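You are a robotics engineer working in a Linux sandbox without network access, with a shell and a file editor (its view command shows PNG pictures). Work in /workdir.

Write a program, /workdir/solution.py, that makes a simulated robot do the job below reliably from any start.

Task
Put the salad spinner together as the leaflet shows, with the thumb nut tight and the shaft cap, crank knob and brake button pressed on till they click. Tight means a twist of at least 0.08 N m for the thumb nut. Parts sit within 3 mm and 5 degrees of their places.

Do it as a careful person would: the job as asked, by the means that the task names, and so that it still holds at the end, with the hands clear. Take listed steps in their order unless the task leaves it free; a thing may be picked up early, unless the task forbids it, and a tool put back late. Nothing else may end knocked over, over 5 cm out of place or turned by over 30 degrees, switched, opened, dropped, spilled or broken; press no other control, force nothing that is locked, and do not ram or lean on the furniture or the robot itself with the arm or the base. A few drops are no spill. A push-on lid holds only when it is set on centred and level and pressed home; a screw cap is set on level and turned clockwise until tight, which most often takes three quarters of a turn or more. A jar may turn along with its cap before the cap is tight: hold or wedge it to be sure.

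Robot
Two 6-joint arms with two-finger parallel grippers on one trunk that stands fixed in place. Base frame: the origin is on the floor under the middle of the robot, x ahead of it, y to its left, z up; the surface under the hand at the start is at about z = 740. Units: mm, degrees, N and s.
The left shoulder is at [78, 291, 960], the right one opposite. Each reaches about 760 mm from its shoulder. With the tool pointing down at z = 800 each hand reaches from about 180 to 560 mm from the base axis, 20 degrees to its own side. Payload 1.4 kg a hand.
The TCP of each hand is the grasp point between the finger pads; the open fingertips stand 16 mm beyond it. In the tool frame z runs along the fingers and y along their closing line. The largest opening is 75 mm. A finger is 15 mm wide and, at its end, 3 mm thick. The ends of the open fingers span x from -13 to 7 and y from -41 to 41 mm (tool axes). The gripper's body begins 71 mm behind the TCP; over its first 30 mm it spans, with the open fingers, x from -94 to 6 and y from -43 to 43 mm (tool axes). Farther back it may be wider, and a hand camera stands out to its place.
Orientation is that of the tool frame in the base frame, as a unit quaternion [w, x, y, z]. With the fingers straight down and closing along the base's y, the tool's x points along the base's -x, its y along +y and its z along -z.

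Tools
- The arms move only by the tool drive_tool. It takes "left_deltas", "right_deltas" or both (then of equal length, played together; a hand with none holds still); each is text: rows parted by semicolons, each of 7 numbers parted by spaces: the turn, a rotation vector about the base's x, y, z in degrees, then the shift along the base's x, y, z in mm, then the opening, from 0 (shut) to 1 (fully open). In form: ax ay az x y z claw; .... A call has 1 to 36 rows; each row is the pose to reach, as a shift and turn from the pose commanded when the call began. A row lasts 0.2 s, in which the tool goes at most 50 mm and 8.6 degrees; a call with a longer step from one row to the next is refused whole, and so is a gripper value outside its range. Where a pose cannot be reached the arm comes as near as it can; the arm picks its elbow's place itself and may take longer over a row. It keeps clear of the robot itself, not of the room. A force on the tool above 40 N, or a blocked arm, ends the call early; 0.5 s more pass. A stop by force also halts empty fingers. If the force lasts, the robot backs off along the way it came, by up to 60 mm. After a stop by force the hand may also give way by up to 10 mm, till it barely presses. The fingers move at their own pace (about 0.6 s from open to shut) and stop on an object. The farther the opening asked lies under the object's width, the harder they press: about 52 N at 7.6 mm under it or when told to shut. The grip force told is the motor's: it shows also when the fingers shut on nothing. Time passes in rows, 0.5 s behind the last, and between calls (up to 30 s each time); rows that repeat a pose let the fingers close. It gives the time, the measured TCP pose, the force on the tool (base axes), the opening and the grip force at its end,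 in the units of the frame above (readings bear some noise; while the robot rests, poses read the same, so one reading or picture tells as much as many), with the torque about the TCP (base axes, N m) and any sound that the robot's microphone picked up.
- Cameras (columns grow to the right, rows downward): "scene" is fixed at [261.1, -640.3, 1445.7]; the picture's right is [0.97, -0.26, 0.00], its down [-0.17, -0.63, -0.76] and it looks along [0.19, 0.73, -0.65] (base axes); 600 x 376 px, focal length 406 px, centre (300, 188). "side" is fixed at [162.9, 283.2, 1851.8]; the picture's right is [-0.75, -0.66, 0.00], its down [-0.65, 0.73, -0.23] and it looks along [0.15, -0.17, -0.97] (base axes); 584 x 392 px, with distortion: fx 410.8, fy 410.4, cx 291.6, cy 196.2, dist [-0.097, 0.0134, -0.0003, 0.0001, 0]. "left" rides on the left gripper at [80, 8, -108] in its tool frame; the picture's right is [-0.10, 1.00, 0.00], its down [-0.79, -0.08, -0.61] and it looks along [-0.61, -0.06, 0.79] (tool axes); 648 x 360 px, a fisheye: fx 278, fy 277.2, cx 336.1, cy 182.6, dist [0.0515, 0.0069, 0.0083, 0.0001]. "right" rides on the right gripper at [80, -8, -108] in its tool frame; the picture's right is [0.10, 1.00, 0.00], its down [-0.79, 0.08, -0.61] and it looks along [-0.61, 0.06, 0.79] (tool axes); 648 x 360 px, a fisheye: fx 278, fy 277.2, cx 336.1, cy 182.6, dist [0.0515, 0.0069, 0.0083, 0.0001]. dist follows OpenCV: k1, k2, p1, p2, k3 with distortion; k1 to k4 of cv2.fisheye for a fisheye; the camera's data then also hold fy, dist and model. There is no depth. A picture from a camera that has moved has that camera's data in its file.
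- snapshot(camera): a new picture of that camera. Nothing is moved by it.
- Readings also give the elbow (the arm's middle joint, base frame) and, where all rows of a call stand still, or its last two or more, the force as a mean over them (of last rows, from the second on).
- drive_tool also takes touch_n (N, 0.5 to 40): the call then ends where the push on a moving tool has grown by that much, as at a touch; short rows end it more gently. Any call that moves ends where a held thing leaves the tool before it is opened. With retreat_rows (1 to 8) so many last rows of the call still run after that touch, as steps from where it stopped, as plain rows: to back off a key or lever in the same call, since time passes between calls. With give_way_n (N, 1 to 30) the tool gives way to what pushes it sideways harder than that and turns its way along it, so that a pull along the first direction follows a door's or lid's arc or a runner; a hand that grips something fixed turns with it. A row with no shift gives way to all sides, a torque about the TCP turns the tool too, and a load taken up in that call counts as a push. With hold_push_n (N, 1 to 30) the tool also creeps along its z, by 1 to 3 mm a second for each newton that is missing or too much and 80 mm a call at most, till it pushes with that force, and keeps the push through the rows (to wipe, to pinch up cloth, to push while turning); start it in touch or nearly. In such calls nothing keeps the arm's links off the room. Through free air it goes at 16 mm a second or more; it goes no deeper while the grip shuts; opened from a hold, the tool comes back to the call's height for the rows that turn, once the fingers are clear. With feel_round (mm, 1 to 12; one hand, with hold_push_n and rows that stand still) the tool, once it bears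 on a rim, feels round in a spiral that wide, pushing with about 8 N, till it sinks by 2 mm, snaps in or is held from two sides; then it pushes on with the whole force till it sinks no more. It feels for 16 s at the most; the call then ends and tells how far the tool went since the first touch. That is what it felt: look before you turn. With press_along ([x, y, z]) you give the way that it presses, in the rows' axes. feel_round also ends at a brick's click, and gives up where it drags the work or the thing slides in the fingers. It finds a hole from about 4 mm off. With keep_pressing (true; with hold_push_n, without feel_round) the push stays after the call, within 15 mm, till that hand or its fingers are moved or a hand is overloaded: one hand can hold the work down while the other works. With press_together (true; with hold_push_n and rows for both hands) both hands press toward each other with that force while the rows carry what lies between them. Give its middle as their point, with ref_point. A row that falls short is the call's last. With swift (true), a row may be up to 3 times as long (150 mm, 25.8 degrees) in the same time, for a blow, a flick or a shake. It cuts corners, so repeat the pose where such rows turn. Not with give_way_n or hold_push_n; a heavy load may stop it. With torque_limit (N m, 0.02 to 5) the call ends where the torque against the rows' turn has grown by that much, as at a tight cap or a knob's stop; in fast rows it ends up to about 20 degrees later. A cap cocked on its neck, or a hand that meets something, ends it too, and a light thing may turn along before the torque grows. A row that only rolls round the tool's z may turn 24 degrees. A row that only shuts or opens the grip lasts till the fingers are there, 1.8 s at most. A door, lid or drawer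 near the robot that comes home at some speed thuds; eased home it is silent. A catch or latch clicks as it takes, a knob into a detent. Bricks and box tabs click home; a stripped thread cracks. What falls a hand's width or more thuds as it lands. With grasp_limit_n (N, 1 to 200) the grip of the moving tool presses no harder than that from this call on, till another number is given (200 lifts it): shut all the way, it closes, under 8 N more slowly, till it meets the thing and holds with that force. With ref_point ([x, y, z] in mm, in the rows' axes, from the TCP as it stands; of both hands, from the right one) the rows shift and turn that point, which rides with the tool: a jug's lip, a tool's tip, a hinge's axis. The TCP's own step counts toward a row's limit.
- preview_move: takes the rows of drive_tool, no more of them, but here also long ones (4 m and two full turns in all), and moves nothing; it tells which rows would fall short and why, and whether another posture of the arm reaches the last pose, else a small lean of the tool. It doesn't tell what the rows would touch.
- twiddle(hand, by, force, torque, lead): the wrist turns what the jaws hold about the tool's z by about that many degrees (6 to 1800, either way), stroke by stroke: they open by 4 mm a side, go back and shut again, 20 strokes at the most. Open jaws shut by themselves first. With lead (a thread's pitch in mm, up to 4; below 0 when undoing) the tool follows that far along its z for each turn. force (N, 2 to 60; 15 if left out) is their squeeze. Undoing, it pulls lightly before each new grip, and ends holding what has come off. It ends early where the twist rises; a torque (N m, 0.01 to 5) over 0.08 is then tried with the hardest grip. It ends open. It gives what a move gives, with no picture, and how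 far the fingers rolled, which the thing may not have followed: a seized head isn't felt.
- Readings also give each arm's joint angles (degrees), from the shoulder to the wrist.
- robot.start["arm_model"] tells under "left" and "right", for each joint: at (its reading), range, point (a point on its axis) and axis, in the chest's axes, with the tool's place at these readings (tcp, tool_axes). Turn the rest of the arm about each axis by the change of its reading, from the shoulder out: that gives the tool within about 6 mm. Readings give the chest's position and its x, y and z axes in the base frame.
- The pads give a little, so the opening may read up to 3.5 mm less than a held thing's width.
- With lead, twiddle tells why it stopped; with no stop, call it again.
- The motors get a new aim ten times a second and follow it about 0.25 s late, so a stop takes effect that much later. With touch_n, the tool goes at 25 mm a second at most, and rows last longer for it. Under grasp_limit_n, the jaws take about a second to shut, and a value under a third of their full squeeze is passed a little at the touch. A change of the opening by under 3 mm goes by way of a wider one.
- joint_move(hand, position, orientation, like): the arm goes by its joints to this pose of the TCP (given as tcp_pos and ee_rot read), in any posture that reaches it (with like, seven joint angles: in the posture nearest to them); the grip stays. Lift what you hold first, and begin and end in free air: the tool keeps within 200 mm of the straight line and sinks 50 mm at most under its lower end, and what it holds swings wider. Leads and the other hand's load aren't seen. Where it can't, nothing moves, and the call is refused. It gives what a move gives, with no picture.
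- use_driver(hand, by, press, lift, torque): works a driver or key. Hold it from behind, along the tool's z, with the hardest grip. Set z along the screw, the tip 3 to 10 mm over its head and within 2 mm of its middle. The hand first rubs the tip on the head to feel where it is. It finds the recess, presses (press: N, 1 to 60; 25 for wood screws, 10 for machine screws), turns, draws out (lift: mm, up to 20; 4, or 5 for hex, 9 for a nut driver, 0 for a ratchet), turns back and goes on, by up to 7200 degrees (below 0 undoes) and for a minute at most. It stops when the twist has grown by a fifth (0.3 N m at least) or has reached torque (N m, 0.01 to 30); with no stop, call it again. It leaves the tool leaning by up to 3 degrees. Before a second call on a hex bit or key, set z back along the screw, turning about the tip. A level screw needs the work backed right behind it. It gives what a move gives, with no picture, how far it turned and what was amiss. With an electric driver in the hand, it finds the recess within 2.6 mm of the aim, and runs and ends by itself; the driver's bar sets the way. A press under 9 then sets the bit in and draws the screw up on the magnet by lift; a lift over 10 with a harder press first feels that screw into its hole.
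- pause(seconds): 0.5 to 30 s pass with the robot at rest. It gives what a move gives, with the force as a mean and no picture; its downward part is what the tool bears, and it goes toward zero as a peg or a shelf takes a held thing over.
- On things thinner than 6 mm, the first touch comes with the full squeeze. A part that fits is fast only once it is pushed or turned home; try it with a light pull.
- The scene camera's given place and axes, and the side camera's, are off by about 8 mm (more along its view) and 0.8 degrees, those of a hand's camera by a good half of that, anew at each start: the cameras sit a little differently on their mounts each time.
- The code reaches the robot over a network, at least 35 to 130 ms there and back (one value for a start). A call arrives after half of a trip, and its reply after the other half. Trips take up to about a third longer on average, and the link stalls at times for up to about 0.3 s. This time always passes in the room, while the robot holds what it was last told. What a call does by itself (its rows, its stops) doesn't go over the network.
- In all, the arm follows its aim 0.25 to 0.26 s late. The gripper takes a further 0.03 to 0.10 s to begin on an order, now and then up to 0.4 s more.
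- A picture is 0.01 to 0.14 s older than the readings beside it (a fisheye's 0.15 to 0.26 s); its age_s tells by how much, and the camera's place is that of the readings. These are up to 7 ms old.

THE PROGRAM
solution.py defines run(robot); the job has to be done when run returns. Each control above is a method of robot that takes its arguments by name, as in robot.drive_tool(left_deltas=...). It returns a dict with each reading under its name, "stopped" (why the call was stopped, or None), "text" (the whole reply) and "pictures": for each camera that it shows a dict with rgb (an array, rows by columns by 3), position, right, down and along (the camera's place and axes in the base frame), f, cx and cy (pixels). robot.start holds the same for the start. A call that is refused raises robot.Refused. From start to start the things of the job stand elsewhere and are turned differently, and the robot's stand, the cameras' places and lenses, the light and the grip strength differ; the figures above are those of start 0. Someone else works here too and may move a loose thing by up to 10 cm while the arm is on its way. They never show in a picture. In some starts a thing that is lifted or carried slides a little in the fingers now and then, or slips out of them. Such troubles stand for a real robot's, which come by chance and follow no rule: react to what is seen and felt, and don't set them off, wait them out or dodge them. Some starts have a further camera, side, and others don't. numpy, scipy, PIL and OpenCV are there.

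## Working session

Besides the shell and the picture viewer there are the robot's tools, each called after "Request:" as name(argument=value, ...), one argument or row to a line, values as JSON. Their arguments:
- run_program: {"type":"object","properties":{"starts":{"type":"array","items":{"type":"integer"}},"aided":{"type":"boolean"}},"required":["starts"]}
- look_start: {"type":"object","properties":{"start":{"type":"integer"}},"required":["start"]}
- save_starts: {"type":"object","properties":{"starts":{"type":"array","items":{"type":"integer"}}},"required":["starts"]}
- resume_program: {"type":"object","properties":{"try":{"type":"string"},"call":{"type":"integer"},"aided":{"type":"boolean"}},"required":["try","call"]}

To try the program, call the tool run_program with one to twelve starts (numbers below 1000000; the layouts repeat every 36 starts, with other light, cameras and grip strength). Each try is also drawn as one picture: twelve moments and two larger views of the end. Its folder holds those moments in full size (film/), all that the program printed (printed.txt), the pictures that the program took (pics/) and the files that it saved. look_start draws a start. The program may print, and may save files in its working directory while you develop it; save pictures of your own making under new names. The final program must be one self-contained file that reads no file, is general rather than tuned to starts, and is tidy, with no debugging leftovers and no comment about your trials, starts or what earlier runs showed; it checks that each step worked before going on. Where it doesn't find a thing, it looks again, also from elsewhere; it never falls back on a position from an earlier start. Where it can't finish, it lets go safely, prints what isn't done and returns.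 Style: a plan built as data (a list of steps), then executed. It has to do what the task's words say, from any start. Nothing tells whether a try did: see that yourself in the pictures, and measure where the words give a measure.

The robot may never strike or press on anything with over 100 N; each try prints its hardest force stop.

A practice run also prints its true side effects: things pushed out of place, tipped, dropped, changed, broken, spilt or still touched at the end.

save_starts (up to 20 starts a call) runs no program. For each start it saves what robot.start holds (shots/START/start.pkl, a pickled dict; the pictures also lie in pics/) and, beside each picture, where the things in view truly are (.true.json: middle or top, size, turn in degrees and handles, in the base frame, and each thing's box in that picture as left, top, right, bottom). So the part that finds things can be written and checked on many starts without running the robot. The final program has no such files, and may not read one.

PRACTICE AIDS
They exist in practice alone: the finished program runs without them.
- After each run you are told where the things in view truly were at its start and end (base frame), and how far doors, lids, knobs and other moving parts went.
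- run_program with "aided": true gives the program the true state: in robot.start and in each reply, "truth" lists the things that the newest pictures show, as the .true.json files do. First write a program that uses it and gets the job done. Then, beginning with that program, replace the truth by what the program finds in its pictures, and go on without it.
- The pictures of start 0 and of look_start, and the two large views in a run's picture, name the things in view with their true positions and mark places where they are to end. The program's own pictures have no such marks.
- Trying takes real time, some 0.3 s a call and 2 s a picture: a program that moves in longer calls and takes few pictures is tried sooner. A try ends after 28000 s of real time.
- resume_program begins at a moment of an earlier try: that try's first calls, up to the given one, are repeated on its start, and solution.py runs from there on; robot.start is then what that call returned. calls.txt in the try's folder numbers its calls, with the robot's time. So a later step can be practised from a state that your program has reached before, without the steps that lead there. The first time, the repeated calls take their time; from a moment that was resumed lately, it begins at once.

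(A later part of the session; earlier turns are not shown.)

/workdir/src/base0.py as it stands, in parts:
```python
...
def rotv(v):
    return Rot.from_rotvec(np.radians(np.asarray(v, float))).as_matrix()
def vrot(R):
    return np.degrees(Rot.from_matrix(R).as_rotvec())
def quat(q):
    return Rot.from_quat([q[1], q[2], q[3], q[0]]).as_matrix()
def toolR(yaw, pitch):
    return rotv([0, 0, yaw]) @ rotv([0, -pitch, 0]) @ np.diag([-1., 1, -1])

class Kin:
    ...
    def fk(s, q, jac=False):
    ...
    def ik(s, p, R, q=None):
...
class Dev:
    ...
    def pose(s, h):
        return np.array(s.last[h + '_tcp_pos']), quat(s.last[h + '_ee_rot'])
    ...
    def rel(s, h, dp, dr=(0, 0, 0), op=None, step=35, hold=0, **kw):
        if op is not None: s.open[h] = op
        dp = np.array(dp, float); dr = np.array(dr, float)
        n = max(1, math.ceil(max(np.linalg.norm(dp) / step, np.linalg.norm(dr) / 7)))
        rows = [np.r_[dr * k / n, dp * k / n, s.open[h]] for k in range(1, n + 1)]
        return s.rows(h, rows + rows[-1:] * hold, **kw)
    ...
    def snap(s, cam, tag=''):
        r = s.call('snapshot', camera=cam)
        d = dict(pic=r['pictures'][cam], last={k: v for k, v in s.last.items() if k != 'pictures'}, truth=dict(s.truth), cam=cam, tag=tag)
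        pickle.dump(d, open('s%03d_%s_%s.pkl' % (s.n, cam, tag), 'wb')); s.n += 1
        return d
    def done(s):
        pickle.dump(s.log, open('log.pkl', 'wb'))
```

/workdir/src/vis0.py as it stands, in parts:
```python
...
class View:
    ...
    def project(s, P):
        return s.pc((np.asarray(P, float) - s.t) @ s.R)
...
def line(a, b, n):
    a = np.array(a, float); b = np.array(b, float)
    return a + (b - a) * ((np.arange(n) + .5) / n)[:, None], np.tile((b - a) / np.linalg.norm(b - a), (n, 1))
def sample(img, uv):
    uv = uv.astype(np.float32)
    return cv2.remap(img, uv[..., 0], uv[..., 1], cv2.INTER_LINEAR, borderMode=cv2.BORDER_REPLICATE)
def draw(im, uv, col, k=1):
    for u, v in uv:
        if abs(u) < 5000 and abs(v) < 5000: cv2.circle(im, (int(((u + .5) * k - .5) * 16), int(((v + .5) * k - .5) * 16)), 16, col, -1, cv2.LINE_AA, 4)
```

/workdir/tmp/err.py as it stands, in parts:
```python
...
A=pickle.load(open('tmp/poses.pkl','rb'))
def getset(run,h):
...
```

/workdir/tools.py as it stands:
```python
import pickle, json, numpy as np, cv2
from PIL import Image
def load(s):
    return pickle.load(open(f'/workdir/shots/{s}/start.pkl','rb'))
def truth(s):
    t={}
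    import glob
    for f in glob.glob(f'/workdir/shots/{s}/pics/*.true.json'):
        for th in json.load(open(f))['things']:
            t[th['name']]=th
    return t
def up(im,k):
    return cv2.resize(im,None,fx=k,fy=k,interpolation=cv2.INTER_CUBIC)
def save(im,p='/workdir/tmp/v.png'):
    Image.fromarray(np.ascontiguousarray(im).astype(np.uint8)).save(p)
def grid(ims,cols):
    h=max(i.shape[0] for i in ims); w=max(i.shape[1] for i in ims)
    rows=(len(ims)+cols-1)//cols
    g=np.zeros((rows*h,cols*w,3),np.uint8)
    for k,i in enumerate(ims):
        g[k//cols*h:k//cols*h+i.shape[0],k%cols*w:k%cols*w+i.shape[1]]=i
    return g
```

```bash
cd /workdir
cat > src/e3.py <<'E'
def jmove(D, K, h, p, R, op=1):
    q0 = np.array(D.last[h + '_joint angles'])[[0, 1, 3, 4, 5, 6]]
    q1, e = K.ik(np.array(p, float), R)
    if e > .5: print('ik', h, p, e)
    p0, R0 = K.fk(q0)
    for n in range(2, 37):
        P = [K.fk(q0 + (q1 - q0) * (1 - math.cos(math.pi * k / n)) / 2) for k in range(n + 1)]
        if all(np.linalg.norm(a[0] - b[0]) < 46 and np.linalg.norm(vrot(a[1] @ b[1].T)) < 8.2 for a, b in zip(P, P[1:])): break
    rows = [np.r_[vrot(b @ R0.T), a - p0, op] for a, b in P[1:]]
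    return D.rows(h, rows + rows[-1:] * min(2, 36 - n))

def run(robot):
    D = Dev(robot)
    chest = np.array(robot.start['chest position'])
    K = {h: Kin(robot.start['arm_model'][h], chest) for h in ('left', 'right')}
    jmove(D, K['left'], 'left', [350, 250, 900], toolR(0, 0))
    for op in (1, .66, .33, .15, 0):
        D.rel('left', [0, 0, 0], op=op); D.snap('left', 'op')
    jmove(D, K['left'], 'left', [330, 130, 850], toolR(0, 0))
    jmove(D, K['right'], 'right', [330, -20, 830], toolR(90, 25))
    D.snap('right', 'g')
    jmove(D, K['right'], 'right', [330, -20, 880], toolR(90, 35))
    D.snap('right', 'g')
    jmove(D, K['left'], 'left', [330, 130, 870], toolR(-90, 0), .4)
    D.snap('right', 'g')
    jmove(D, K['left'], 'left', [330, 130, 870], toolR(70, 0), .4)
    D.snap('right', 'g')
    jmove(D, K['left'], 'left', [330, 130, 870], toolR(0, 0), 0)
    D.snap('right', 'g')
    D.done()
E
cat src/base0.py src/e3.py > solution.py
```

```text
(no output)
```

Request:
run_program(
  starts=[0],
  aided=true,
)

```text
start 0: the program ran to its end; ended at 32 s after 22 calls; force stops 0; side effects: none; picture: runs/006_start0/film.png
truly, at the start (base frame, mm): spinner basket middle [507.0, 367.0, 790.0], turned -90.0 degrees; drive disc middle [327.0, 518.0, 773.0], turned -177.0 degrees; spinner lid middle [482.0, -200.0, 773.0], turned -83.0 degrees; small gear middle [296.0, 314.0, 758.0], turned 37.0 degrees; crank wheel middle [285.0, 71.0, 764.0], turned 42.0 degrees; shaft cap middle [381.0, -3.0, 760.0], turned 55.0 degrees; thumb nut middle [287.0, -163.0, 760.0], turned 10.0 degrees; crank knob middle [477.0, -69.0, 768.0], turned 129.0 degrees; brake button middle [526.0, -7.0, 759.0], turned -41.0 degrees; spinner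 bowl middle [492.0, 162.0, 799.0], turned -90.0 degrees; spinner board middle [447.0, 162.0, 759.0], turned -90.0 degrees
truly, at the end (base frame, mm): spinner basket middle [507.0, 367.0, 790.0], turned -90.0 degrees; drive disc middle [327.0, 518.0, 773.0], turned -177.0 degrees; spinner lid middle [482.0, -200.0, 773.0], turned -83.0 degrees; small gear middle [296.0, 314.0, 758.0], turned 37.0 degrees; crank wheel middle [285.0, 71.0, 764.0], turned 42.0 degrees; shaft cap middle [381.0, -3.0, 760.0], turned 55.0 degrees; thumb nut middle [287.0, -163.0, 760.0], turned 10.0 degrees; crank knob middle [477.0, -69.0, 768.0], turned 129.0 degrees; brake button middle [526.0, -7.0, 759.0], turned -41.0 degrees; spinner board middle [447.0, 162.0, 759.0], turned -90.0 degrees; spinner bowl middle [492.0, 162.0, 799.0], turned -90.0 degrees
```

```bash
cd /workdir; python3 -c "
from tools import *
import glob
L=[pickle.load(open(f,'rb')) for f in sorted(glob.glob('runs/006_start0/s0*.pkl'))]
print([d['last']['left_width'] for d in L])
g=lambda im:255*(im/255.)**.5
save(grid([g(up(d['pic']['rgb'][:,120:560],1.5)) for d in (L[0],L[2],L[4])]+[g(up(d['pic']['rgb'][::-1,::-1][:,90:530],1.5)) for d in (L[5],L[7],L[9])],3))
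"
```

```text
[74.9, 50.0, 24.8, 10.8, 0.1, 74.7, 74.7, 30.2, 30.2, 0.0]
```

View /workdir/tmp/v.png

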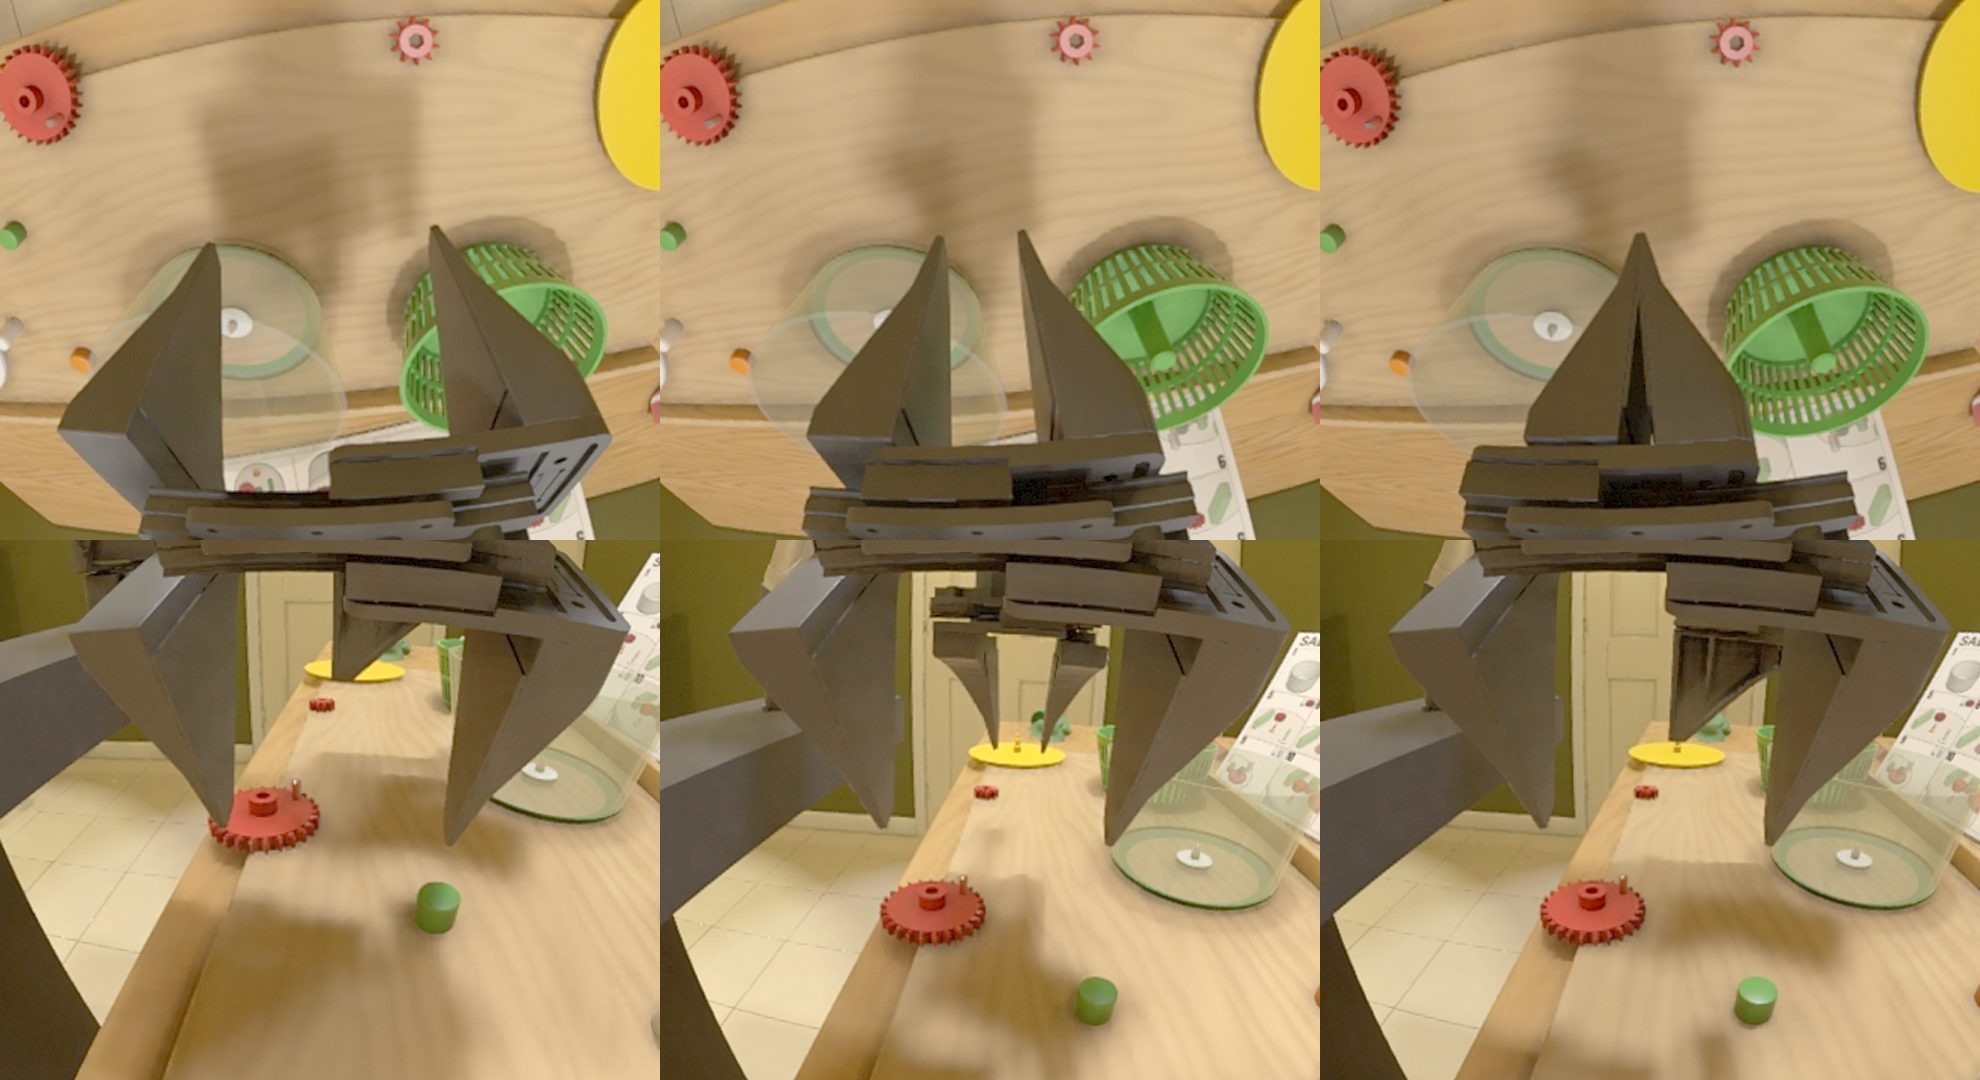

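```bash
cd /workdir; cat > src/cal0.py <<'E'
IDX = [0, 1, 3, 4, 5, 6]
def torques(K, q):
    p, R, J, P = K.fk(q, True); A = J[3:].T
    com = [(P[1] + P[2]) / 2, (P[2] + P[3]) / 2, P[4], p + R @ [-30, 0, -95]]; ms = [1.4, 1., .5, .9]; first = [1, 2, 3, 5]
    return np.array([sum(A[i] @ np.cross((c - P[i]) / 1000, [0, 0, -9.81 * m]) for c, m, f in zip(com, ms, first) if f >= i) for i in range(6)])
def true_tool(K, x, q, p, R):
    p0, R0 = K.fk(q); p1, R1 = K.fk(q + x[6:12] + x[15:21] * torques(K, q))
    return p + p1 - p0 + x[12:15], R1 @ R0.T @ R
def true_cam(K, x, q, p, R, t0, R0):
    p1, R1 = true_tool(K, x, q, p, R); D = R1 @ R.T; Rc = D @ R0
    return p1 + D @ (t0 - p) + Rc @ x[:3], Rc @ rotv(x[3:6])
E
cat > tmp/calfit.py <<'E'
import sys; sys.path.insert(0,'tmp')
from err import *
exec(open('src/cal0.py').read())
out={}
for run in sorted({a['run'] for a in A}):
    for h in('left','right'):
        S=getset(run,h); st=pickle.load(open(run+'/start.pkl','rb')); K=Kin(st['arm_model'][h],np.array(st['chest position']))
        pr=np.array([4]*3+[.5]*3+[3]*6+[20]*3+[.01,.03,.05,.2,.3,.3]); mu=np.r_[np.zeros(15),0,.055,0.02,.5,.7,.5]
        for a in S: a['L']=np.linalg.cholesky(np.linalg.inv(a['cov']*4+np.diag([.6]*3+[.12]*3)**2)).T
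        def res(x):
            r=[(x-mu)/pr]
            for a in S:
                t,R=true_cam(K,x,a['j'],a['p'],a['Rt'],a['t0'],a['R0']); r.append(a['L']@np.r_[(a['t']-t)@R,vrot(R.T@a['R'])])
            return np.concatenate(r)
        x=least_squares(res,mu,loss='soft_l1',f_scale=2).x; print(run,h,x); out[int(run.split('start')[1]),h]=x
pickle.dump(out,open('tmp/cal.pkl','wb'))
E
python3 tmp/calfit.py; cat > tmp/fing.py <<'E'
import sys; sys.path.insert(0,'src')
from vis0 import *
from tools import *
import glob
exec(open('src/cal0.py').read())
C=pickle.load(open('tmp/cal.pkl','rb')); st=load(0); K={h:Kin(st['arm_model'][h],np.array(st['chest position'])) for h in('left','right')}
def tt(last,h,s=0): return true_tool(K[h],C[s,h],np.array(last[h+'_joint angles'])[IDX],np.array(last[h+'_tcp_pos']),quat(last[h+'_ee_rot']))
def tv(d,s=0):
    v=View(d['pic']); h=d['cam']; last=d['last']
    v.t,v.R=true_cam(K[h],C[s,h],np.array(last[h+'_joint angles'])[IDX],np.array(last[h+'_tcp_pos']),quat(last[h+'_ee_rot']),v.t,v.R); return v
if __name__=='__main__':
  L=[pickle.load(open(f,'rb')) for f in sorted(glob.glob('runs/006_start0/s0*.pkl'))]; ims=[]
  for i,ax,off in ((9,0,-2),(5,0,-39),(7,1,6),(8,1,0)):
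    d=L[i]; v=tv(d); p,R=tt(d['last'],'left'); a,z=np.meshgrid(np.arange(-90,60,.3),np.arange(-120,40,.3))
    P=np.stack([a,0*a+off,z] if ax==0 else [0*a+off,a+15,z],-1); im=255*(sample(v.img,v.project(p+P@R.T))/255)**.5
    a0=-90 if ax==0 else -75
    for k in range(-80,70,10): im[:,min(499,max(0,int((k-a0)/.3)))][::3]=(0,255,255) if k else (255,0,0)
    for k in range(-120,40,10): im[int((k+120)/.3)][::3]=(0,255,255) if k else (255,0,0)
    ims.append(im)
  save(grid(ims,4))
E
python3 tmp/fing.py
```

```text
runs/005_start0 left [ 1.6  -2.09  1.09 -0.08 -0.11 -0.16  0.38 -0.39 -0.05  2.68  0.98 -1.05 11.65 -0.9  -2.04 -0.    0.06  0.01  0.7   0.46  0.51]
runs/005_start0 right [ 0.81 -4.39  2.51  0.22  0.36  0.23  0.22 -0.66 -0.14  2.29  1.26  0.33  8.64  2.97 -2.1  -0.    0.05  0.01  0.49  0.77  0.52]
runs/005_start1 left [ -1.9   -2.64  -0.38   0.24  -0.08   0.02   0.19  -0.95  -0.61  -2.34   0.85   0.01 -11.34  -0.83  -4.    -0.     0.06   0.04   0.39   0.56   0.55]
runs/005_start1 right [-0.83  2.   -7.9  -0.59  0.22  0.28  0.4  -0.35 -0.25 -0.43  1.25  2.49 -1.85  0.94  0.41  0.    0.04  0.    0.44  0.56  0.57]
runs/005_start18 left [-0.86  3.71 -7.79  0.04  0.11  0.11 -0.14 -0.76 -0.45 -1.28 -0.32  1.9  -7.59  1.38 -4.3  -0.    0.07  0.03  0.44  0.43  0.51]
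runs/005_start18 right [ 4.71 -2.61 -3.54 -0.3   0.03 -0.12  0.22 -0.15 -0.03  1.1   0.69  0.97  5.47 -0.77  2.92  0.    0.03  0.02  0.56  0.79  0.59]
```

View /workdir/tmp/v.png

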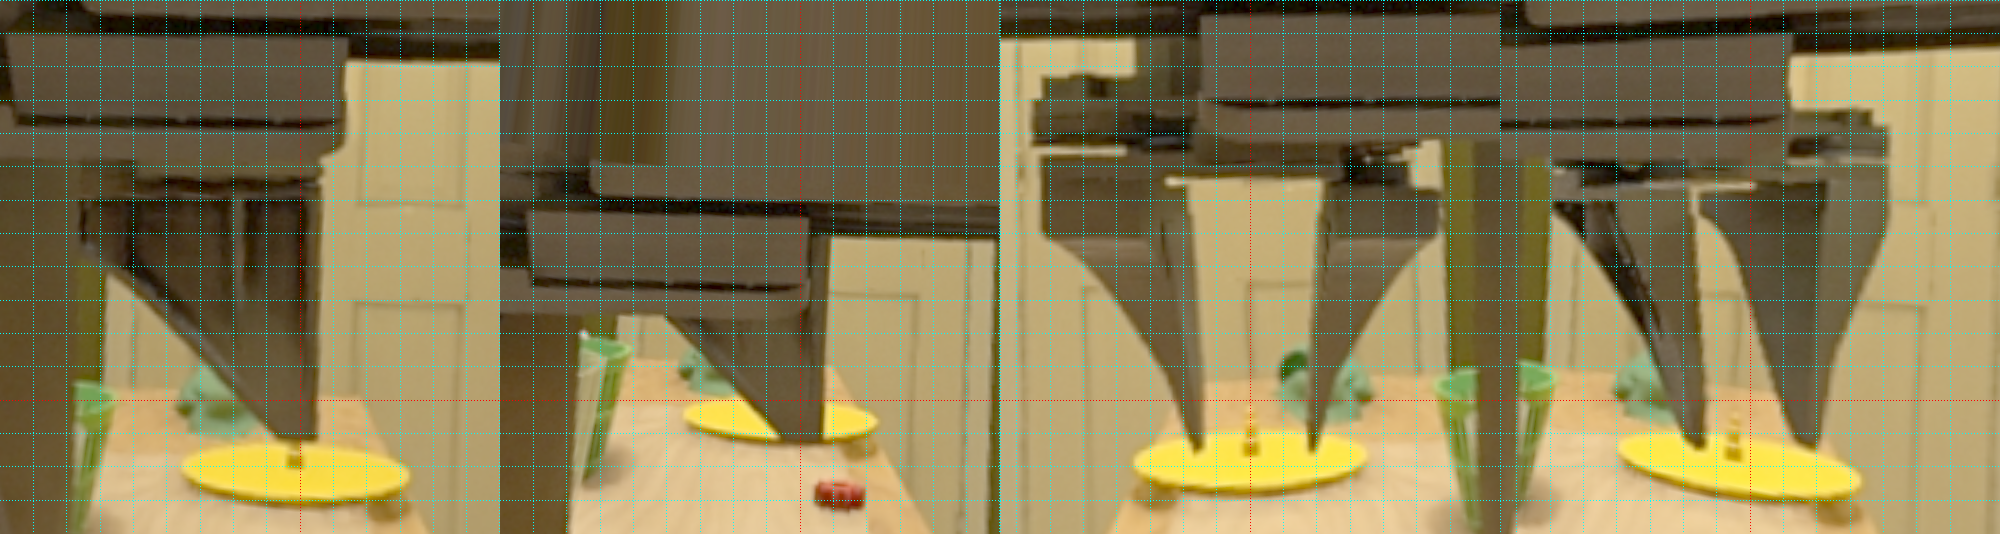

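```bash
cd /workdir; cat > tmp/fing2.py <<'E'
import sys; sys.path.insert(0,'tmp')
from fing import *
ims=[]
for s,h in ((0,'left'),(0,'right'),(1,'left'),(1,'right'),(18,'left'),(18,'right')):
    F=sorted(glob.glob('runs/005_start%d/s0*_%s_*.pkl'%(s,h))); L=[pickle.load(open(f,'rb')) for f in F]
    med=np.percentile([d['pic']['rgb'] for d in L],65,axis=0); d=L[0]; v=View(d['pic']); x=C[s,h]
    p=np.array(d['last'][h+'_tcp_pos']); R=quat(d['last'][h+'_ee_rot'])
    v.t=R.T@(v.t+v.R@x[:3]-p); v.R=R.T@v.R@rotv(x[3:6]); print(v.t.round(1), np.mean([d['last'][h+'_width'] for d in L]).round(2),np.std([d['last'][h+'_width'] for d in L]).round(2))
    im=255*(up(med.astype(np.float32),6).clip(0,255)/255)**.6; im=im.astype(np.uint8)
    for sg in(1,-1):
        for a,b in (([6.5,37.5,16],[6.5,40.5,16]),([6.5,37.5,16],[-6,37.5,16]),([-6,37.5,16],[-36,37.5,-14]),([6.5,40.5,16],[6.5,43.5,0]),([6.5,43.5,0],[6.5,49.5,-15]),([6.5,37.5,16],[6.5,37.5,-20])):
            draw(im,v.project(line(a,b,8)[0]*[1,sg,1]),(0,255,255),6)
    for sg in(-1,1):
        u,w=v.project([6.5,39*sg,16]).astype(int)*6; ims.append(im[w-60:w+300,u-150:u+150])
save(grid(ims,6))
E
python3 tmp/fing2.py
```

```text
[  80.9    9.8 -106.4] 74.9 0.0
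[  82.7   -7.7 -102.9] 74.9 0.0
[  82.6    6.1 -107.2] 75.1 0.0
[  82.1   -9.7 -114.5] 75.0 0.0
[  81.     7.2 -116.9] 75.2 0.0
[  84.2   -2.8 -108.2] 75.0 0.0
```

View /workdir/tmp/v.png

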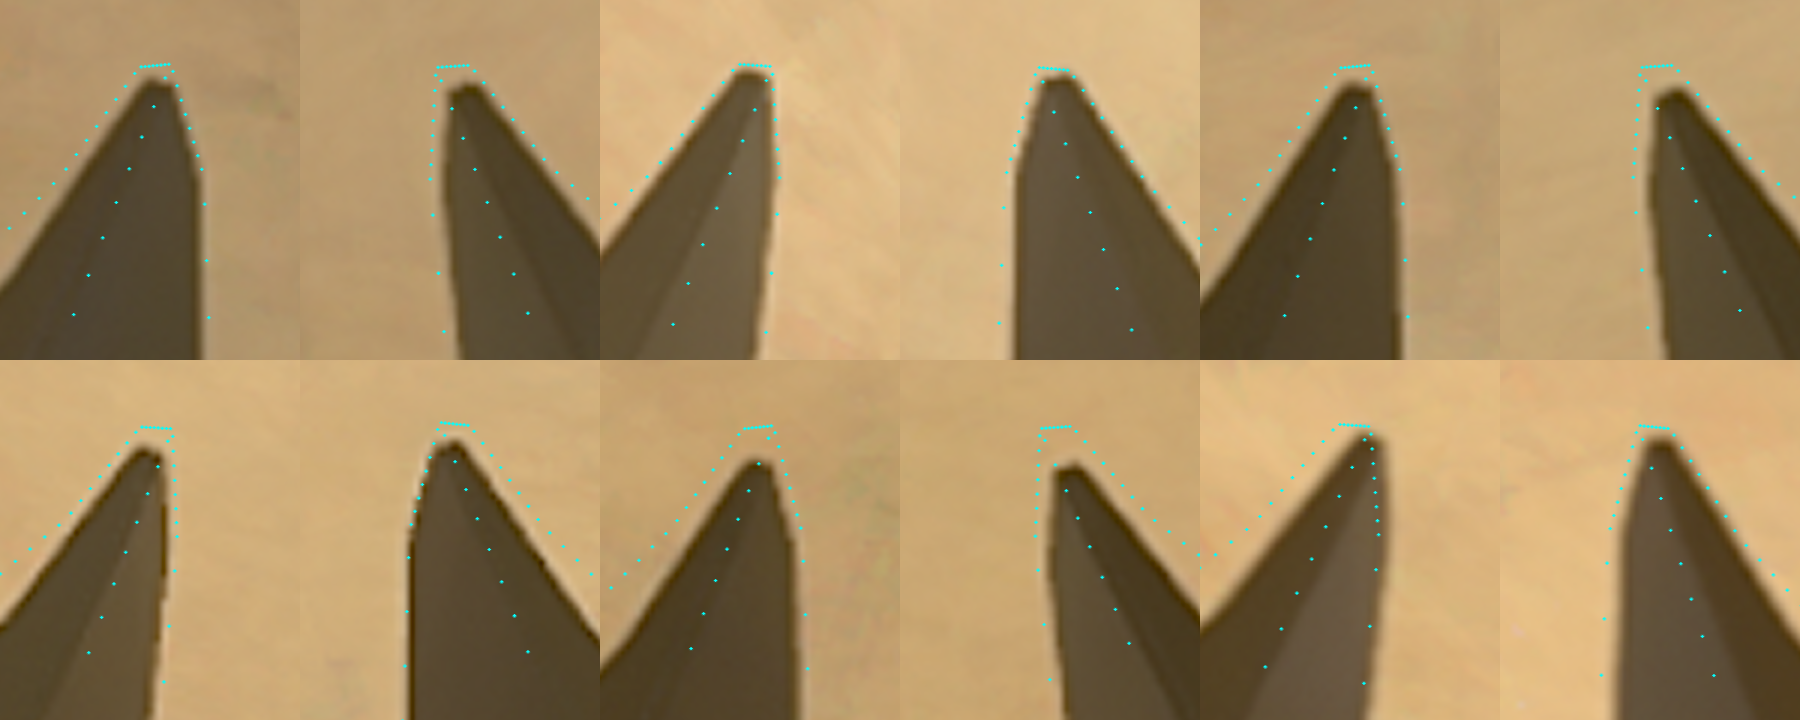

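```bash
cd /workdir; cat > tmp/fing3.py <<'E'
import sys; sys.path.insert(0,'tmp')
from fing import *
from scipy.optimize import least_squares
np.set_printoptions(precision=2,suppress=True,linewidth=200)
def fmodel(s,w):
    xf,zt,th,o1,o2,xb,sl,rel=s; h=w/2; P=[];T=[]
    for sg in(1,-1):
        for a,b,n in (([xf,h+.8,zt],[xf,h+th-.8,zt],3),([xf-1.5,h,zt],[xb+1,h,zt],6),([xb-2,h+rel*.1,zt-2*sl],[xb-20,h+rel,zt-20*sl],8),([xf,h+th+o1/8,zt-2],[xf,h+th+o1,zt-16],8),([xf,h+th+o1,zt-16],[xf,h+th+o1+o2,zt-26],5)):
            p,t=line(a,b,n); P.append(p*[1,sg,1]); T.append(t*[1,sg,1])
    return np.vstack(P),np.vstack(T)
def fedges(v,P,T,rad):
    uv=v.project(P); d=v.project(P+T*.1)-uv; d/=np.linalg.norm(d,axis=1)[:,None]; n=np.c_[d[:,1],-d[:,0]]
    inside=v.project(np.c_[0*P[:,0]+2,np.sign(P[:,1])*(abs(P[:,1]).min()+2),np.minimum(P[:,2],12)-4]); n*=np.sign(((uv-inside)*n).sum(1))[:,None]
    s=np.arange(-rad-2,rad+2.01,.5); pr=sample(v.g,uv[:,None]+s[None,:,None]*n[:,None]); g=pr[:,2:]-pr[:,:-2]; s1=s[1:-1]
    sc=g*(np.pad(pr,((0,0),(3,0)),'edge')[:,1:-4]<90)*np.exp(-.5*(s1/rad)**2); j=np.clip(sc.argmax(1),3,len(s1)-4); i=np.arange(len(j))
    w=np.stack([g[i,j+k] for k in range(-3,4)],1); w=np.maximum(w-.3*w.max(1,keepdims=True),0)+1e-6
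    return uv+n*(s1[j]+(w@np.arange(-3,4))/w.sum(1)*.5)[:,None],n,sc.max(1)>8
def prep(pic,last,h,rgb=None):
    v=View(pic); p=np.array(last[h+'_tcp_pos']); R=quat(last[h+'_ee_rot']); v.t=R.T@(v.t-p); v.R=R.T@v.R; v.t0,v.R0=v.t.copy(),v.R.copy(); v.w=last[h+'_width']; v.x=np.zeros(6)
    v.g=cv2.GaussianBlur((v.img if rgb is None else rgb.astype(np.float32)).max(2),(0,0),.5); return v
def setx(v,x): v.x=x; v.t=v.t0+v.R0@x[:3]; v.R=v.R0@rotv(x[3:])
def ffit(v,s,coarse,rot=(0,0,0),rs=.45):
    P,T=fmodel(s,v.w)
    if coarse:
        best=-1; gx=cv2.Sobel(v.g,-1,1,0); gy=cv2.Sobel(v.g,-1,0,1); _,n,_=fedges(v,P,T,1); G=np.stack(np.meshgrid(np.arange(-10,10,.7),np.arange(-10,10,.7),np.arange(-14,14,1.5)),-1).reshape(-1,3)
        uv=v.pc((P-v.t0)@v.R0-G[:,None]); sc=np.clip(sample(cv2.GaussianBlur(gx,(0,0),1),uv)*n[:,0]+sample(cv2.GaussianBlur(gy,(0,0),1),uv)*n[:,1],-40,40).sum(1); setx(v,np.r_[G[sc.argmax()],0,0,0])
    for rad in(3,2,1.5):
        tg,n,ok=fedges(v,P,T,rad)
        def res(x): setx(v,x); return np.r_[((v.project(P)-tg)*n).sum(1)*ok/.3,x[:3]/8,(x[3:]-rot)/rs*.7]
        r=least_squares(res,v.x,loss='cauchy'); setx(v,r.x)
    v.obs=tg,n,ok; v.J=r.jac; v.r=res(r.x)
S0=np.array([6.3,16,2.6,3,4,-6,1,0.])
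if __name__=='__main__':
    V=[prep(d['pictures'][h],d,h) for d in map(load,range(36)) for h in('left','right')]; s=S0.copy()
    for rnd in range(5):
        for v in V: ffit(v,s,rnd==0)
        H=np.eye(8)*.1; b=np.zeros(8)
        for v in V:
            tg,n,ok=v.obs; f=lambda s:np.r_[((v.project(fmodel(s,v.w)[0])-tg)*n).sum(1)*ok/.3,np.zeros(6)]; Ks=np.array([(f(s+.01*e)-f(s))/.01 for e in np.eye(8)]).T
            x=v.x.copy()
            def g(x): setx(v,x); return f(s)+np.r_[0*ok,x[:3]/4,x[3:]/.45]
            J=np.array([(g(x+.01*e)-g(x))/.01 for e in np.eye(6)]).T; r=g(x); w=1/(1+r**2); w[-6:]=1
            Hi=np.linalg.inv(J.T@(J*w[:,None])); Cc=Ks.T@(J*w[:,None]); H+=Ks.T@(Ks*w[:,None])-Cc@Hi@Cc.T; b+=Ks.T@(w*r)-Cc@Hi@J.T@(w*r)
        s-=np.linalg.solve(H,b); X=np.array([v.x for v in V]); print(s,X.mean(0),X.std(0),np.median([np.median(abs(v.r)) for v in V])*.3)
    print(np.sqrt(np.diag(np.linalg.inv(H)))); print(np.array([np.mean(abs(v.r[:-6])[v.obs[2]]<1.5) for v in V]))
    for s_ in(0,1,18): print(s_,V[2*s_].x,C[s_,'left'][:6],V[2*s_+1].x,C[s_,'right'][:6])
E
python3 tmp/fing3.py
```

```text
[ 6.19 14.84  2.72  2.76  2.18 -5.24  1.13 -0.01] [ 0.36 -3.56  1.16 -1.12  0.14  0.01] [2.83 3.06 5.65 0.76 0.39 0.36] 0.19194368170991652
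[ 6.28 14.98  2.72  2.79  1.84 -5.12  1.14  0.15] [ 0.19 -0.87  0.07 -0.4   0.21 -0.  ] [2.7  2.7  5.59 0.34 0.28 0.24] 0.11469597971547178
[ 6.27 15.01  2.72  2.81  1.8  -5.22  1.16  0.24] [ 0.19  0.09  0.03  0.04  0.21 -0.  ] [2.69 2.72 5.6  0.29 0.26 0.24] 0.07721118973839043
[ 6.27 15.02  2.72  2.81  1.79 -5.33  1.16  0.29] [ 0.21  0.04  0.01  0.03  0.2  -0.  ] [2.68 2.72 5.6  0.28 0.26 0.24] 0.07530861344691299
[ 6.27 15.03  2.72  2.81  1.79 -5.4   1.17  0.33] [ 0.21  0.02  0.    0.02  0.2  -0.  ] [2.68 2.72 5.61 0.27 0.26 0.24] 0.07641069417426313
[0.47 0.47 0.02 0.02 0.02 0.48 0.02 0.05]
[0.98 1.   1.   1.   0.92 1.   0.97 0.95 1.   1.   0.95 0.92 0.95 0.95 0.95 0.95 0.95 1.   1.   0.97 0.95 0.97 0.95 0.95 0.93 0.98 0.97 1.   0.96 0.98 0.98 0.98 0.93 0.95 0.96 0.97 0.95 0.98 0.92
 0.97 0.93 1.   1.   0.84 0.96 1.   0.95 0.97 1.   1.   0.97 0.98 0.97 0.95 1.   0.97 1.   0.95 0.93 0.98 0.93 1.   1.   0.98 0.97 0.98 1.   0.97 1.   0.98 0.95 0.98]
0 [ 0.18 -1.9   2.22  0.25  0.25 -0.48] [ 1.6  -2.09  1.09 -0.08 -0.11 -0.16] [ 1.08 -3.97  2.19  0.54  0.4   0.28] [ 0.81 -4.39  2.51  0.22  0.36  0.23]
1 [-3.26 -3.8   1.16  0.2   0.26 -0.29] [-1.9  -2.64 -0.38  0.24 -0.08  0.02] [-0.29  2.57 -7.97 -0.27  0.28  0.48] [-0.83  2.   -7.9  -0.59  0.22  0.28]
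18 [-2.98  2.03 -6.55  0.22  0.71 -0.2 ] [-0.86  3.71 -7.79  0.04  0.11  0.11] [ 3.14 -1.85 -4.33 -0.17  0.34 -0.26] [ 4.71 -2.61 -3.54 -0.3   0.03 -0.12]
```

```bash
cd /workdir
cat > tmp/fric.py <<'E'
import sys; sys.path.insert(0,'tmp')
from fing import *
np.set_printoptions(precision=2,suppress=True,linewidth=200)
for s in (0,1,18):
    G=pickle.load(open('runs/005_start%d/log.pkl'%s,'rb')); st=load(s)
    for h in('left','right'):
        K_=Kin(st['arm_model'][h],np.array(st['chest position'])); p=np.array(st[h+'_tcp_pos']); R=quat(st[h+'_ee_rot']); q=np.array(st[h+'_joint angles'])[IDX]; E=[];Dq=[];Tq=[]
        for n,kw,r in G:
            if h+'_deltas' in kw:
                row=np.array(kw[h+'_deltas'].split(';')[-1].split(),float); p=p+row[3:6]; R=rotv(row[:3])@R
                qm=np.array(r[h+'_joint angles'])[IDX]; qc,e=K_.ik(p,R,qm); E.append(qm-qc); Dq.append(qc-q); q=qc; Tq.append(torques(K_,qm))
        E=np.array(E);Dq=np.array(Dq);Tq=np.array(Tq); out=[]
        for j in range(6):
            k=abs(Dq[:,j])>4; X=np.c_[np.ones(k.sum()),np.sign(Dq[k,j]),Tq[k,j]-Tq[k,j].mean()]; c=np.linalg.lstsq(X,E[k,j],rcond=1e-6)[0]; out.append(np.r_[c,(E[k,j]-X@c).std()])
        print(s,h,'off/fric/tau/res',*np.array(out).T)
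E
python3 tmp/fric.py
```

```text
0 left off/fric/tau/res [-0.    0.02  0.06 -0.05  0.02  0.02] [-0.15 -0.22 -0.14 -0.04 -0.19 -0.17] [ 0.   -0.03  0.19 -0.04  0.16  1.6 ] [0.11 0.17 0.16 0.19 0.11 0.12]
0 right off/fric/tau/res [ 0.02 -0.02  0.05 -0.02 -0.06 -0.01] [-0.14 -0.2  -0.09 -0.   -0.09 -0.12] [ 0.   -0.   -0.34  0.41  0.7  -1.25] [0.16 0.22 0.33 0.21 0.12 0.13]
1 left off/fric/tau/res [-0.08 -0.    0.03 -0.07 -0.02  0.02] [-0.19 -0.15 -0.08 -0.02 -0.21 -0.18] [ 0.   -0.05 -0.07  0.34 -0.03  0.41] [0.12 0.13 0.22 0.21 0.14 0.16]
1 right off/fric/tau/res [ 0.16  0.17 -0.19  0.07  0.04  0.1 ] [-0.21 -0.31  0.03 -0.08 -0.18 -0.21] [ 0.    0.07 -0.13  0.25 -0.03 -0.52] [0.14 0.26 0.49 0.33 0.1  0.17]
18 left off/fric/tau/res [-0.03 -0.08  0.17 -0.11  0.02  0.  ] [-0.15 -0.26 -0.12 -0.07 -0.08 -0.11] [ 0.    0.02  0.    0.18  0.58 -0.19] [0.08 0.12 0.1  0.13 0.12 0.12]
18 right off/fric/tau/res [ 0.05  0.02 -0.04  0.02  0.01  0.01] [-0.16 -0.33 -0.18 -0.17 -0.14 -0.22] [ 0.    0.03  0.21 -0.3   0.53 -2.89] [0.07 0.16 0.28 0.2  0.15 0.16]
```

```bash
cd /workdir; python3 - <<'E'
s=open('tmp/calfit.py').read()
s=s.replace("out={}","out={}\nimport fing3\nFS=np.array([6.27,15.03,2.72,2.81,1.79,-5.4,1.17,.33])")
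s=s.replace("        def res(x):\n            r=[(x-mu)/pr]","        fv=fing3.prep(st['pictures'][h],st,h); fing3.ffit(fv,FS,True); Jf=fv.J[:-6]*.7\n        def res(x):\n            r=[(x-mu)/pr,np.linalg.qr(Jf)[1]@(x[:6]-fv.x)*.5]")
open('tmp/calfit.py','w').write(s)
E
python3 tmp/calfit.py; cat > src/e4.py <<'E'
CAL = pickle.load(open('/workdir/tmp/cal.pkl', 'rb'))
class X(Dev):
    def __init__(s, robot, start=0):
        super().__init__(robot)
        st = pickle.load(open('/workdir/shots/%d/start.pkl' % start, 'rb'))
        s.K = {h: Kin(st['arm_model'][h], np.array(st['chest position'])) for h in ('left', 'right')}
        s.x = {h: CAL[start, h] for h in s.K}
        s.open = {h: (robot.start[h + '_width'] / 75 if robot.start[h + '_grip_force'] < 3 else 0) for h in s.K}
    def q(s, h): return np.array(s.last[h + '_joint angles'])[IDX]
    def tp(s, h): return true_tool(s.K[h], s.x[h], s.q(h), *s.pose(h))
    def reading(s, h, p, R):
        K = s.K[h]; pr, Rr = np.array(p, float), R; q = None
        for i in range(3):
            q, e = K.ik(pr, Rr, q); p1, R1 = true_tool(K, s.x[h], q, pr, Rr); pr = pr + p - p1; Rr = R @ R1.T @ Rr
        if e > .5 or q[2] < 25: print('reach!', h, np.round(p), e, q.round())
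        return pr, Rr, q
    def jm(s, h, p, R, op=None, it=0):
        if op is not None: s.open[h] = min(op, 1)
        K = s.K[h]; q0 = s.q(h); q1 = s.reading(h, p, R)[2]; p0, R0 = K.fk(q0)
        for n in range(2, 37):
            P = [K.fk(q0 + (q1 - q0) * (1 - math.cos(math.pi * k / n)) / 2) for k in range(n + 1)]
            if all(np.linalg.norm(a[0] - b[0]) < 46 and np.linalg.norm(vrot(a[1] @ b[1].T)) < 8.2 for a, b in zip(P, P[1:])): break
        r = s.rows(h, [np.r_[vrot(b @ R0.T), a - p0, s.open[h]] for a, b in P[1:]])
        if r['stopped']: print('STOP', r['stopped'])
        if it: s.lin(h, p, R, it=it)
    def lin(s, h, p, R, op=None, it=1, **kw):
        for i in range(it):
            p0, R0 = s.tp(h)
            if i and np.linalg.norm(p - p0) < .6: break
            r = s.rel(h, p - p0, vrot(R @ R0.T), op, **kw)
            if r['stopped']: print('STOP', r['stopped']); break
        return r
    def T(s, n):
        t = s.truth[n]; return np.r_[t['centre'][:2], t['foot_top_z'][0]]
    def say(s, h, tag, *names):
        r = s.last; p, R = s.tp(h)
        extra = [l for l in r['text'].split('\n') if not l.startswith(('time', 'left_', 'right_', 'chest', 'left joints', 'right joints'))]
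        print(tag, 'call', len(s.log), p.round(1), 'F', r[h + '_contact_force'], 'T', r[h + '_torque'], 'w', r[h + '_width'], r[h + '_grip_force'], extra,
              *[(n.split()[-1], s.truth[n]['centre'], s.truth[n]['yaw'], s.truth[n]['tilt']) for n in names])
    def pick(s, h, c, R, g=(0, 0, 8), op=.6, force=30, lift=100, snap=True):
        p = c - R @ np.array(g, float); p0, R0 = s.tp(h)
        if p0[2] < 880: s.lin(h, np.r_[p0[:2], 890], R0)
        s.jm(h, np.r_[p[:2], 890], R, op); s.lin(h, p + [0, 0, 25], R, it=2); s.lin(h, p, R, it=3)
        if snap: s.snap(h, 'pre')
        s.rel(h, [0, 0, 0], op=0, grasp_limit_n=force); s.say(h, 'shut')
        s.rel(h, [0, 0, lift], step=25)
        if snap: s.snap(h, 'held')
E
cat > src/e5.py <<'E'
def run(robot):
    D = X(robot); L, R = 'left', 'right'
    D.jm(R, [200, -520, 1000.], toolR(-50, 0))
    def view(h, name, yaw, dist, z, pitch=35):
        Rt = toolR(yaw, pitch); c = D.T(name); d = np.array([math.cos(math.radians(yaw)), math.sin(math.radians(yaw)), 0])
        p = np.r_[c[:2], z] - d * dist; p0, R0 = D.tp(h)
        D.lin(h, np.r_[p0[:2], 900], R0); D.jm(h, np.r_[p[:2], 900], Rt); D.lin(h, p, Rt); D.snap(h, name.split()[-1])
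    view(L, 'spinner bowl', -20, 0, 880, 25)
    view(L, 'spinner basket', 10, 0, 860, 25)
    view(L, 'drive disc', 50, -25, 800, 35)
    view(L, 'small gear', 10, -30, 790, 35)
    view(L, 'crank wheel', -50, -15, 800, 35)
    view(L, 'shaft cap', -45, -30, 795, 35)
    D.lin(L, D.tp(L)[0] + [0, 0, 120], D.tp(L)[1]); D.jm(L, [200, 520, 1000.], toolR(50, 0))
    view(R, 'spinner lid', 8, -10, 810, 35)
    view(R, 'crank knob', 30, -30, 810, 35)
    view(R, 'thumb nut', 30, -30, 795, 35)
    view(R, 'brake button', 35, -20, 815, 35)
    D.done()
E
cat src/base0.py src/cal0.py src/e4.py src/e5.py > solution.py
```

```text
runs/005_start0 left [ 0.52 -2.53  1.84 -0.08  0.14 -0.49  0.36 -0.38 -0.09  2.68  0.98 -1.49 11.55 -0.92 -1.17  0.    0.06  0.02  0.73  0.5   0.52]
runs/005_start0 right [ 1.3  -4.68  2.4   0.24  0.3   0.32  0.22 -0.64 -0.16  2.28  1.26  0.23  8.85  2.98 -1.97 -0.    0.05  0.    0.5   0.8   0.52]
runs/005_start1 left [ -2.9   -3.55   0.79   0.25   0.14  -0.26   0.18  -0.92  -0.7   -2.3    0.84  -0.35 -11.59  -0.67  -2.72   0.     0.06   0.05   0.45   0.64   0.57]
runs/005_start1 right [ 0.48  1.78 -7.87 -0.59 -0.02  0.59  0.41 -0.37 -0.37 -0.32  1.25  2.09 -1.6   0.75  0.09 -0.    0.05  0.01  0.45  0.61  0.58]
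runs/005_start18 left [-1.81  1.97 -6.47  0.09  0.3  -0.15 -0.17 -0.65 -0.72 -1.19 -0.31  1.55 -7.91  1.46 -2.59 -0.    0.07  0.04  0.54  0.67  0.54]
runs/005_start18 right [ 3.51 -2.28 -4.08 -0.31  0.22 -0.36  0.19 -0.17 -0.08  1.17  0.69  1.25  5.23 -0.18  2.05 -0.    0.03  0.02  0.52  0.78  0.59]
```

Request:
run_program(
  starts=[0],
  aided=true,
)

```text
start 0: the program ran to its end; ended at 62 s after 43 calls; force stops 0; side effects: none; picture: runs/007_start0/film.png
truly, at the start (base frame, mm): spinner basket middle [507.0, 367.0, 790.0], turned -90.0 degrees; drive disc middle [327.0, 518.0, 773.0], turned -177.0 degrees; spinner lid middle [482.0, -200.0, 773.0], turned -83.0 degrees; small gear middle [296.0, 314.0, 758.0], turned 37.0 degrees; crank wheel middle [285.0, 71.0, 764.0], turned 42.0 degrees; shaft cap middle [381.0, -3.0, 760.0], turned 55.0 degrees; thumb nut middle [287.0, -163.0, 760.0], turned 10.0 degrees; crank knob middle [477.0, -69.0, 768.0], turned 129.0 degrees; brake button middle [526.0, -7.0, 759.0], turned -41.0 degrees; spinner bowl middle [492.0, 162.0, 799.0], turned -90.0 degrees; spinner board middle [447.0, 162.0, 759.0], turned -90.0 degrees
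truly, at the end (base frame, mm): spinner basket middle [507.0, 367.0, 790.0], turned -90.0 degrees; drive disc middle [327.0, 518.0, 773.0], turned -177.0 degrees; spinner lid middle [482.0, -200.0, 773.0], turned -83.0 degrees; small gear middle [296.0, 314.0, 758.0], turned 37.0 degrees; crank wheel middle [285.0, 71.0, 764.0], turned 42.0 degrees; shaft cap middle [381.0, -3.0, 760.0], turned 55.0 degrees; thumb nut middle [287.0, -163.0, 760.0], turned 10.0 degrees; crank knob middle [477.0, -69.0, 768.0], turned 129.0 degrees; brake button middle [526.0, -7.0, 759.0], turned -41.0 degrees; spinner bowl middle [492.0, 162.0, 799.0], turned -90.0 degrees; spinner board middle [447.0, 162.0, 759.0], turned -90.0 degrees; spinner leaflet middle [785.0, 289.0, 873.0], turned -77.0 degrees; green napkin middle [400.0, 833.0, 760.0], its own corners [[421.0, 818.0, 740.0], [383.0, 712.0, 741.0], [446.0, 793.0, 751.0], [382.0, 977.0, 741.0]], 18% lying open
```

```bash
cd /workdir; cat > tmp/prof.py <<'E'
import sys; sys.path.insert(0,'tmp')
from fing import *
def prof(v,c,half,z0,z1,res,step=5,gam=.6):
    d=np.r_[c[:2]-v.t[:2],0]; d/=np.linalg.norm(d); e=np.cross(d,[0,0,1]); a,z=np.meshgrid(np.arange(-half,half,res),np.arange(z1,z0,-res))
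    uv=v.project(np.array(c)+a[...,None]*e+z[...,None]*[0,0,1]).astype(np.float32)
    im=(255*(cv2.remap(v.img,uv[...,0],uv[...,1],cv2.INTER_CUBIC).clip(0,255)/255)**gam).astype(np.uint8)
    for k in range(-200,200,step):
        if -half<k<half: im[::4,int((k+half)/res)]=(0,255,255) if k else (255,0,0)
        if z0<k<z1:
            im[int((z1-k)/res),::4]=(0,255,255) if k else (255,0,0); cv2.putText(im,str(k),(2,int((z1-k)/res)),0,.4,(255,255,255))
    cv2.putText(im,'el %.0f'%math.degrees(math.atan2(v.t[2]-c[2]-(z0+z1)/2,np.linalg.norm(c[:2]-v.t[:2]))),(40,14),0,.5,(255,255,255)); return im
if __name__=='__main__':
  L=[pickle.load(open(f,'rb')) for f in sorted(glob.glob('runs/007_start0/s0*.pkl'))]; V=[tv(d) for d in L]; T=L[-1]['truth']; c=lambda n:np.r_[T[n]['centre'][:2],752.]
  lid=c('spinner lid'); e=lambda a,r:r*np.array([math.cos(math.radians(a)),math.sin(math.radians(a)),0])
  save(grid([prof(V[0],c('spinner bowl'),20,-10,35,.1),prof(V[1],c('spinner basket'),40,-5,85,.2,10),prof(V[2],c('drive disc'),20,0,45,.1),prof(V[3],c('small gear'),20,-15,30,.1),
   prof(V[4],c('crank wheel'),40,-35,55,.2,10),prof(V[5],c('shaft cap'),20,-15,30,.1),prof(V[6],lid+e(-83,45),20,0,45,.1),prof(V[6],lid+e(-173,62),20,-5,40,.1),prof(V[6],lid+e(97,48),40,-25,65,.2,10),prof(V[7],c('crank knob'),20,-7,38,.1),prof(V[8],c('thumb nut'),20,-15,30,.1),prof(V[9],c('brake button'),20,-15,30,.1)],4))
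E
python3 tmp/prof.py
```

```text
(no output)
```

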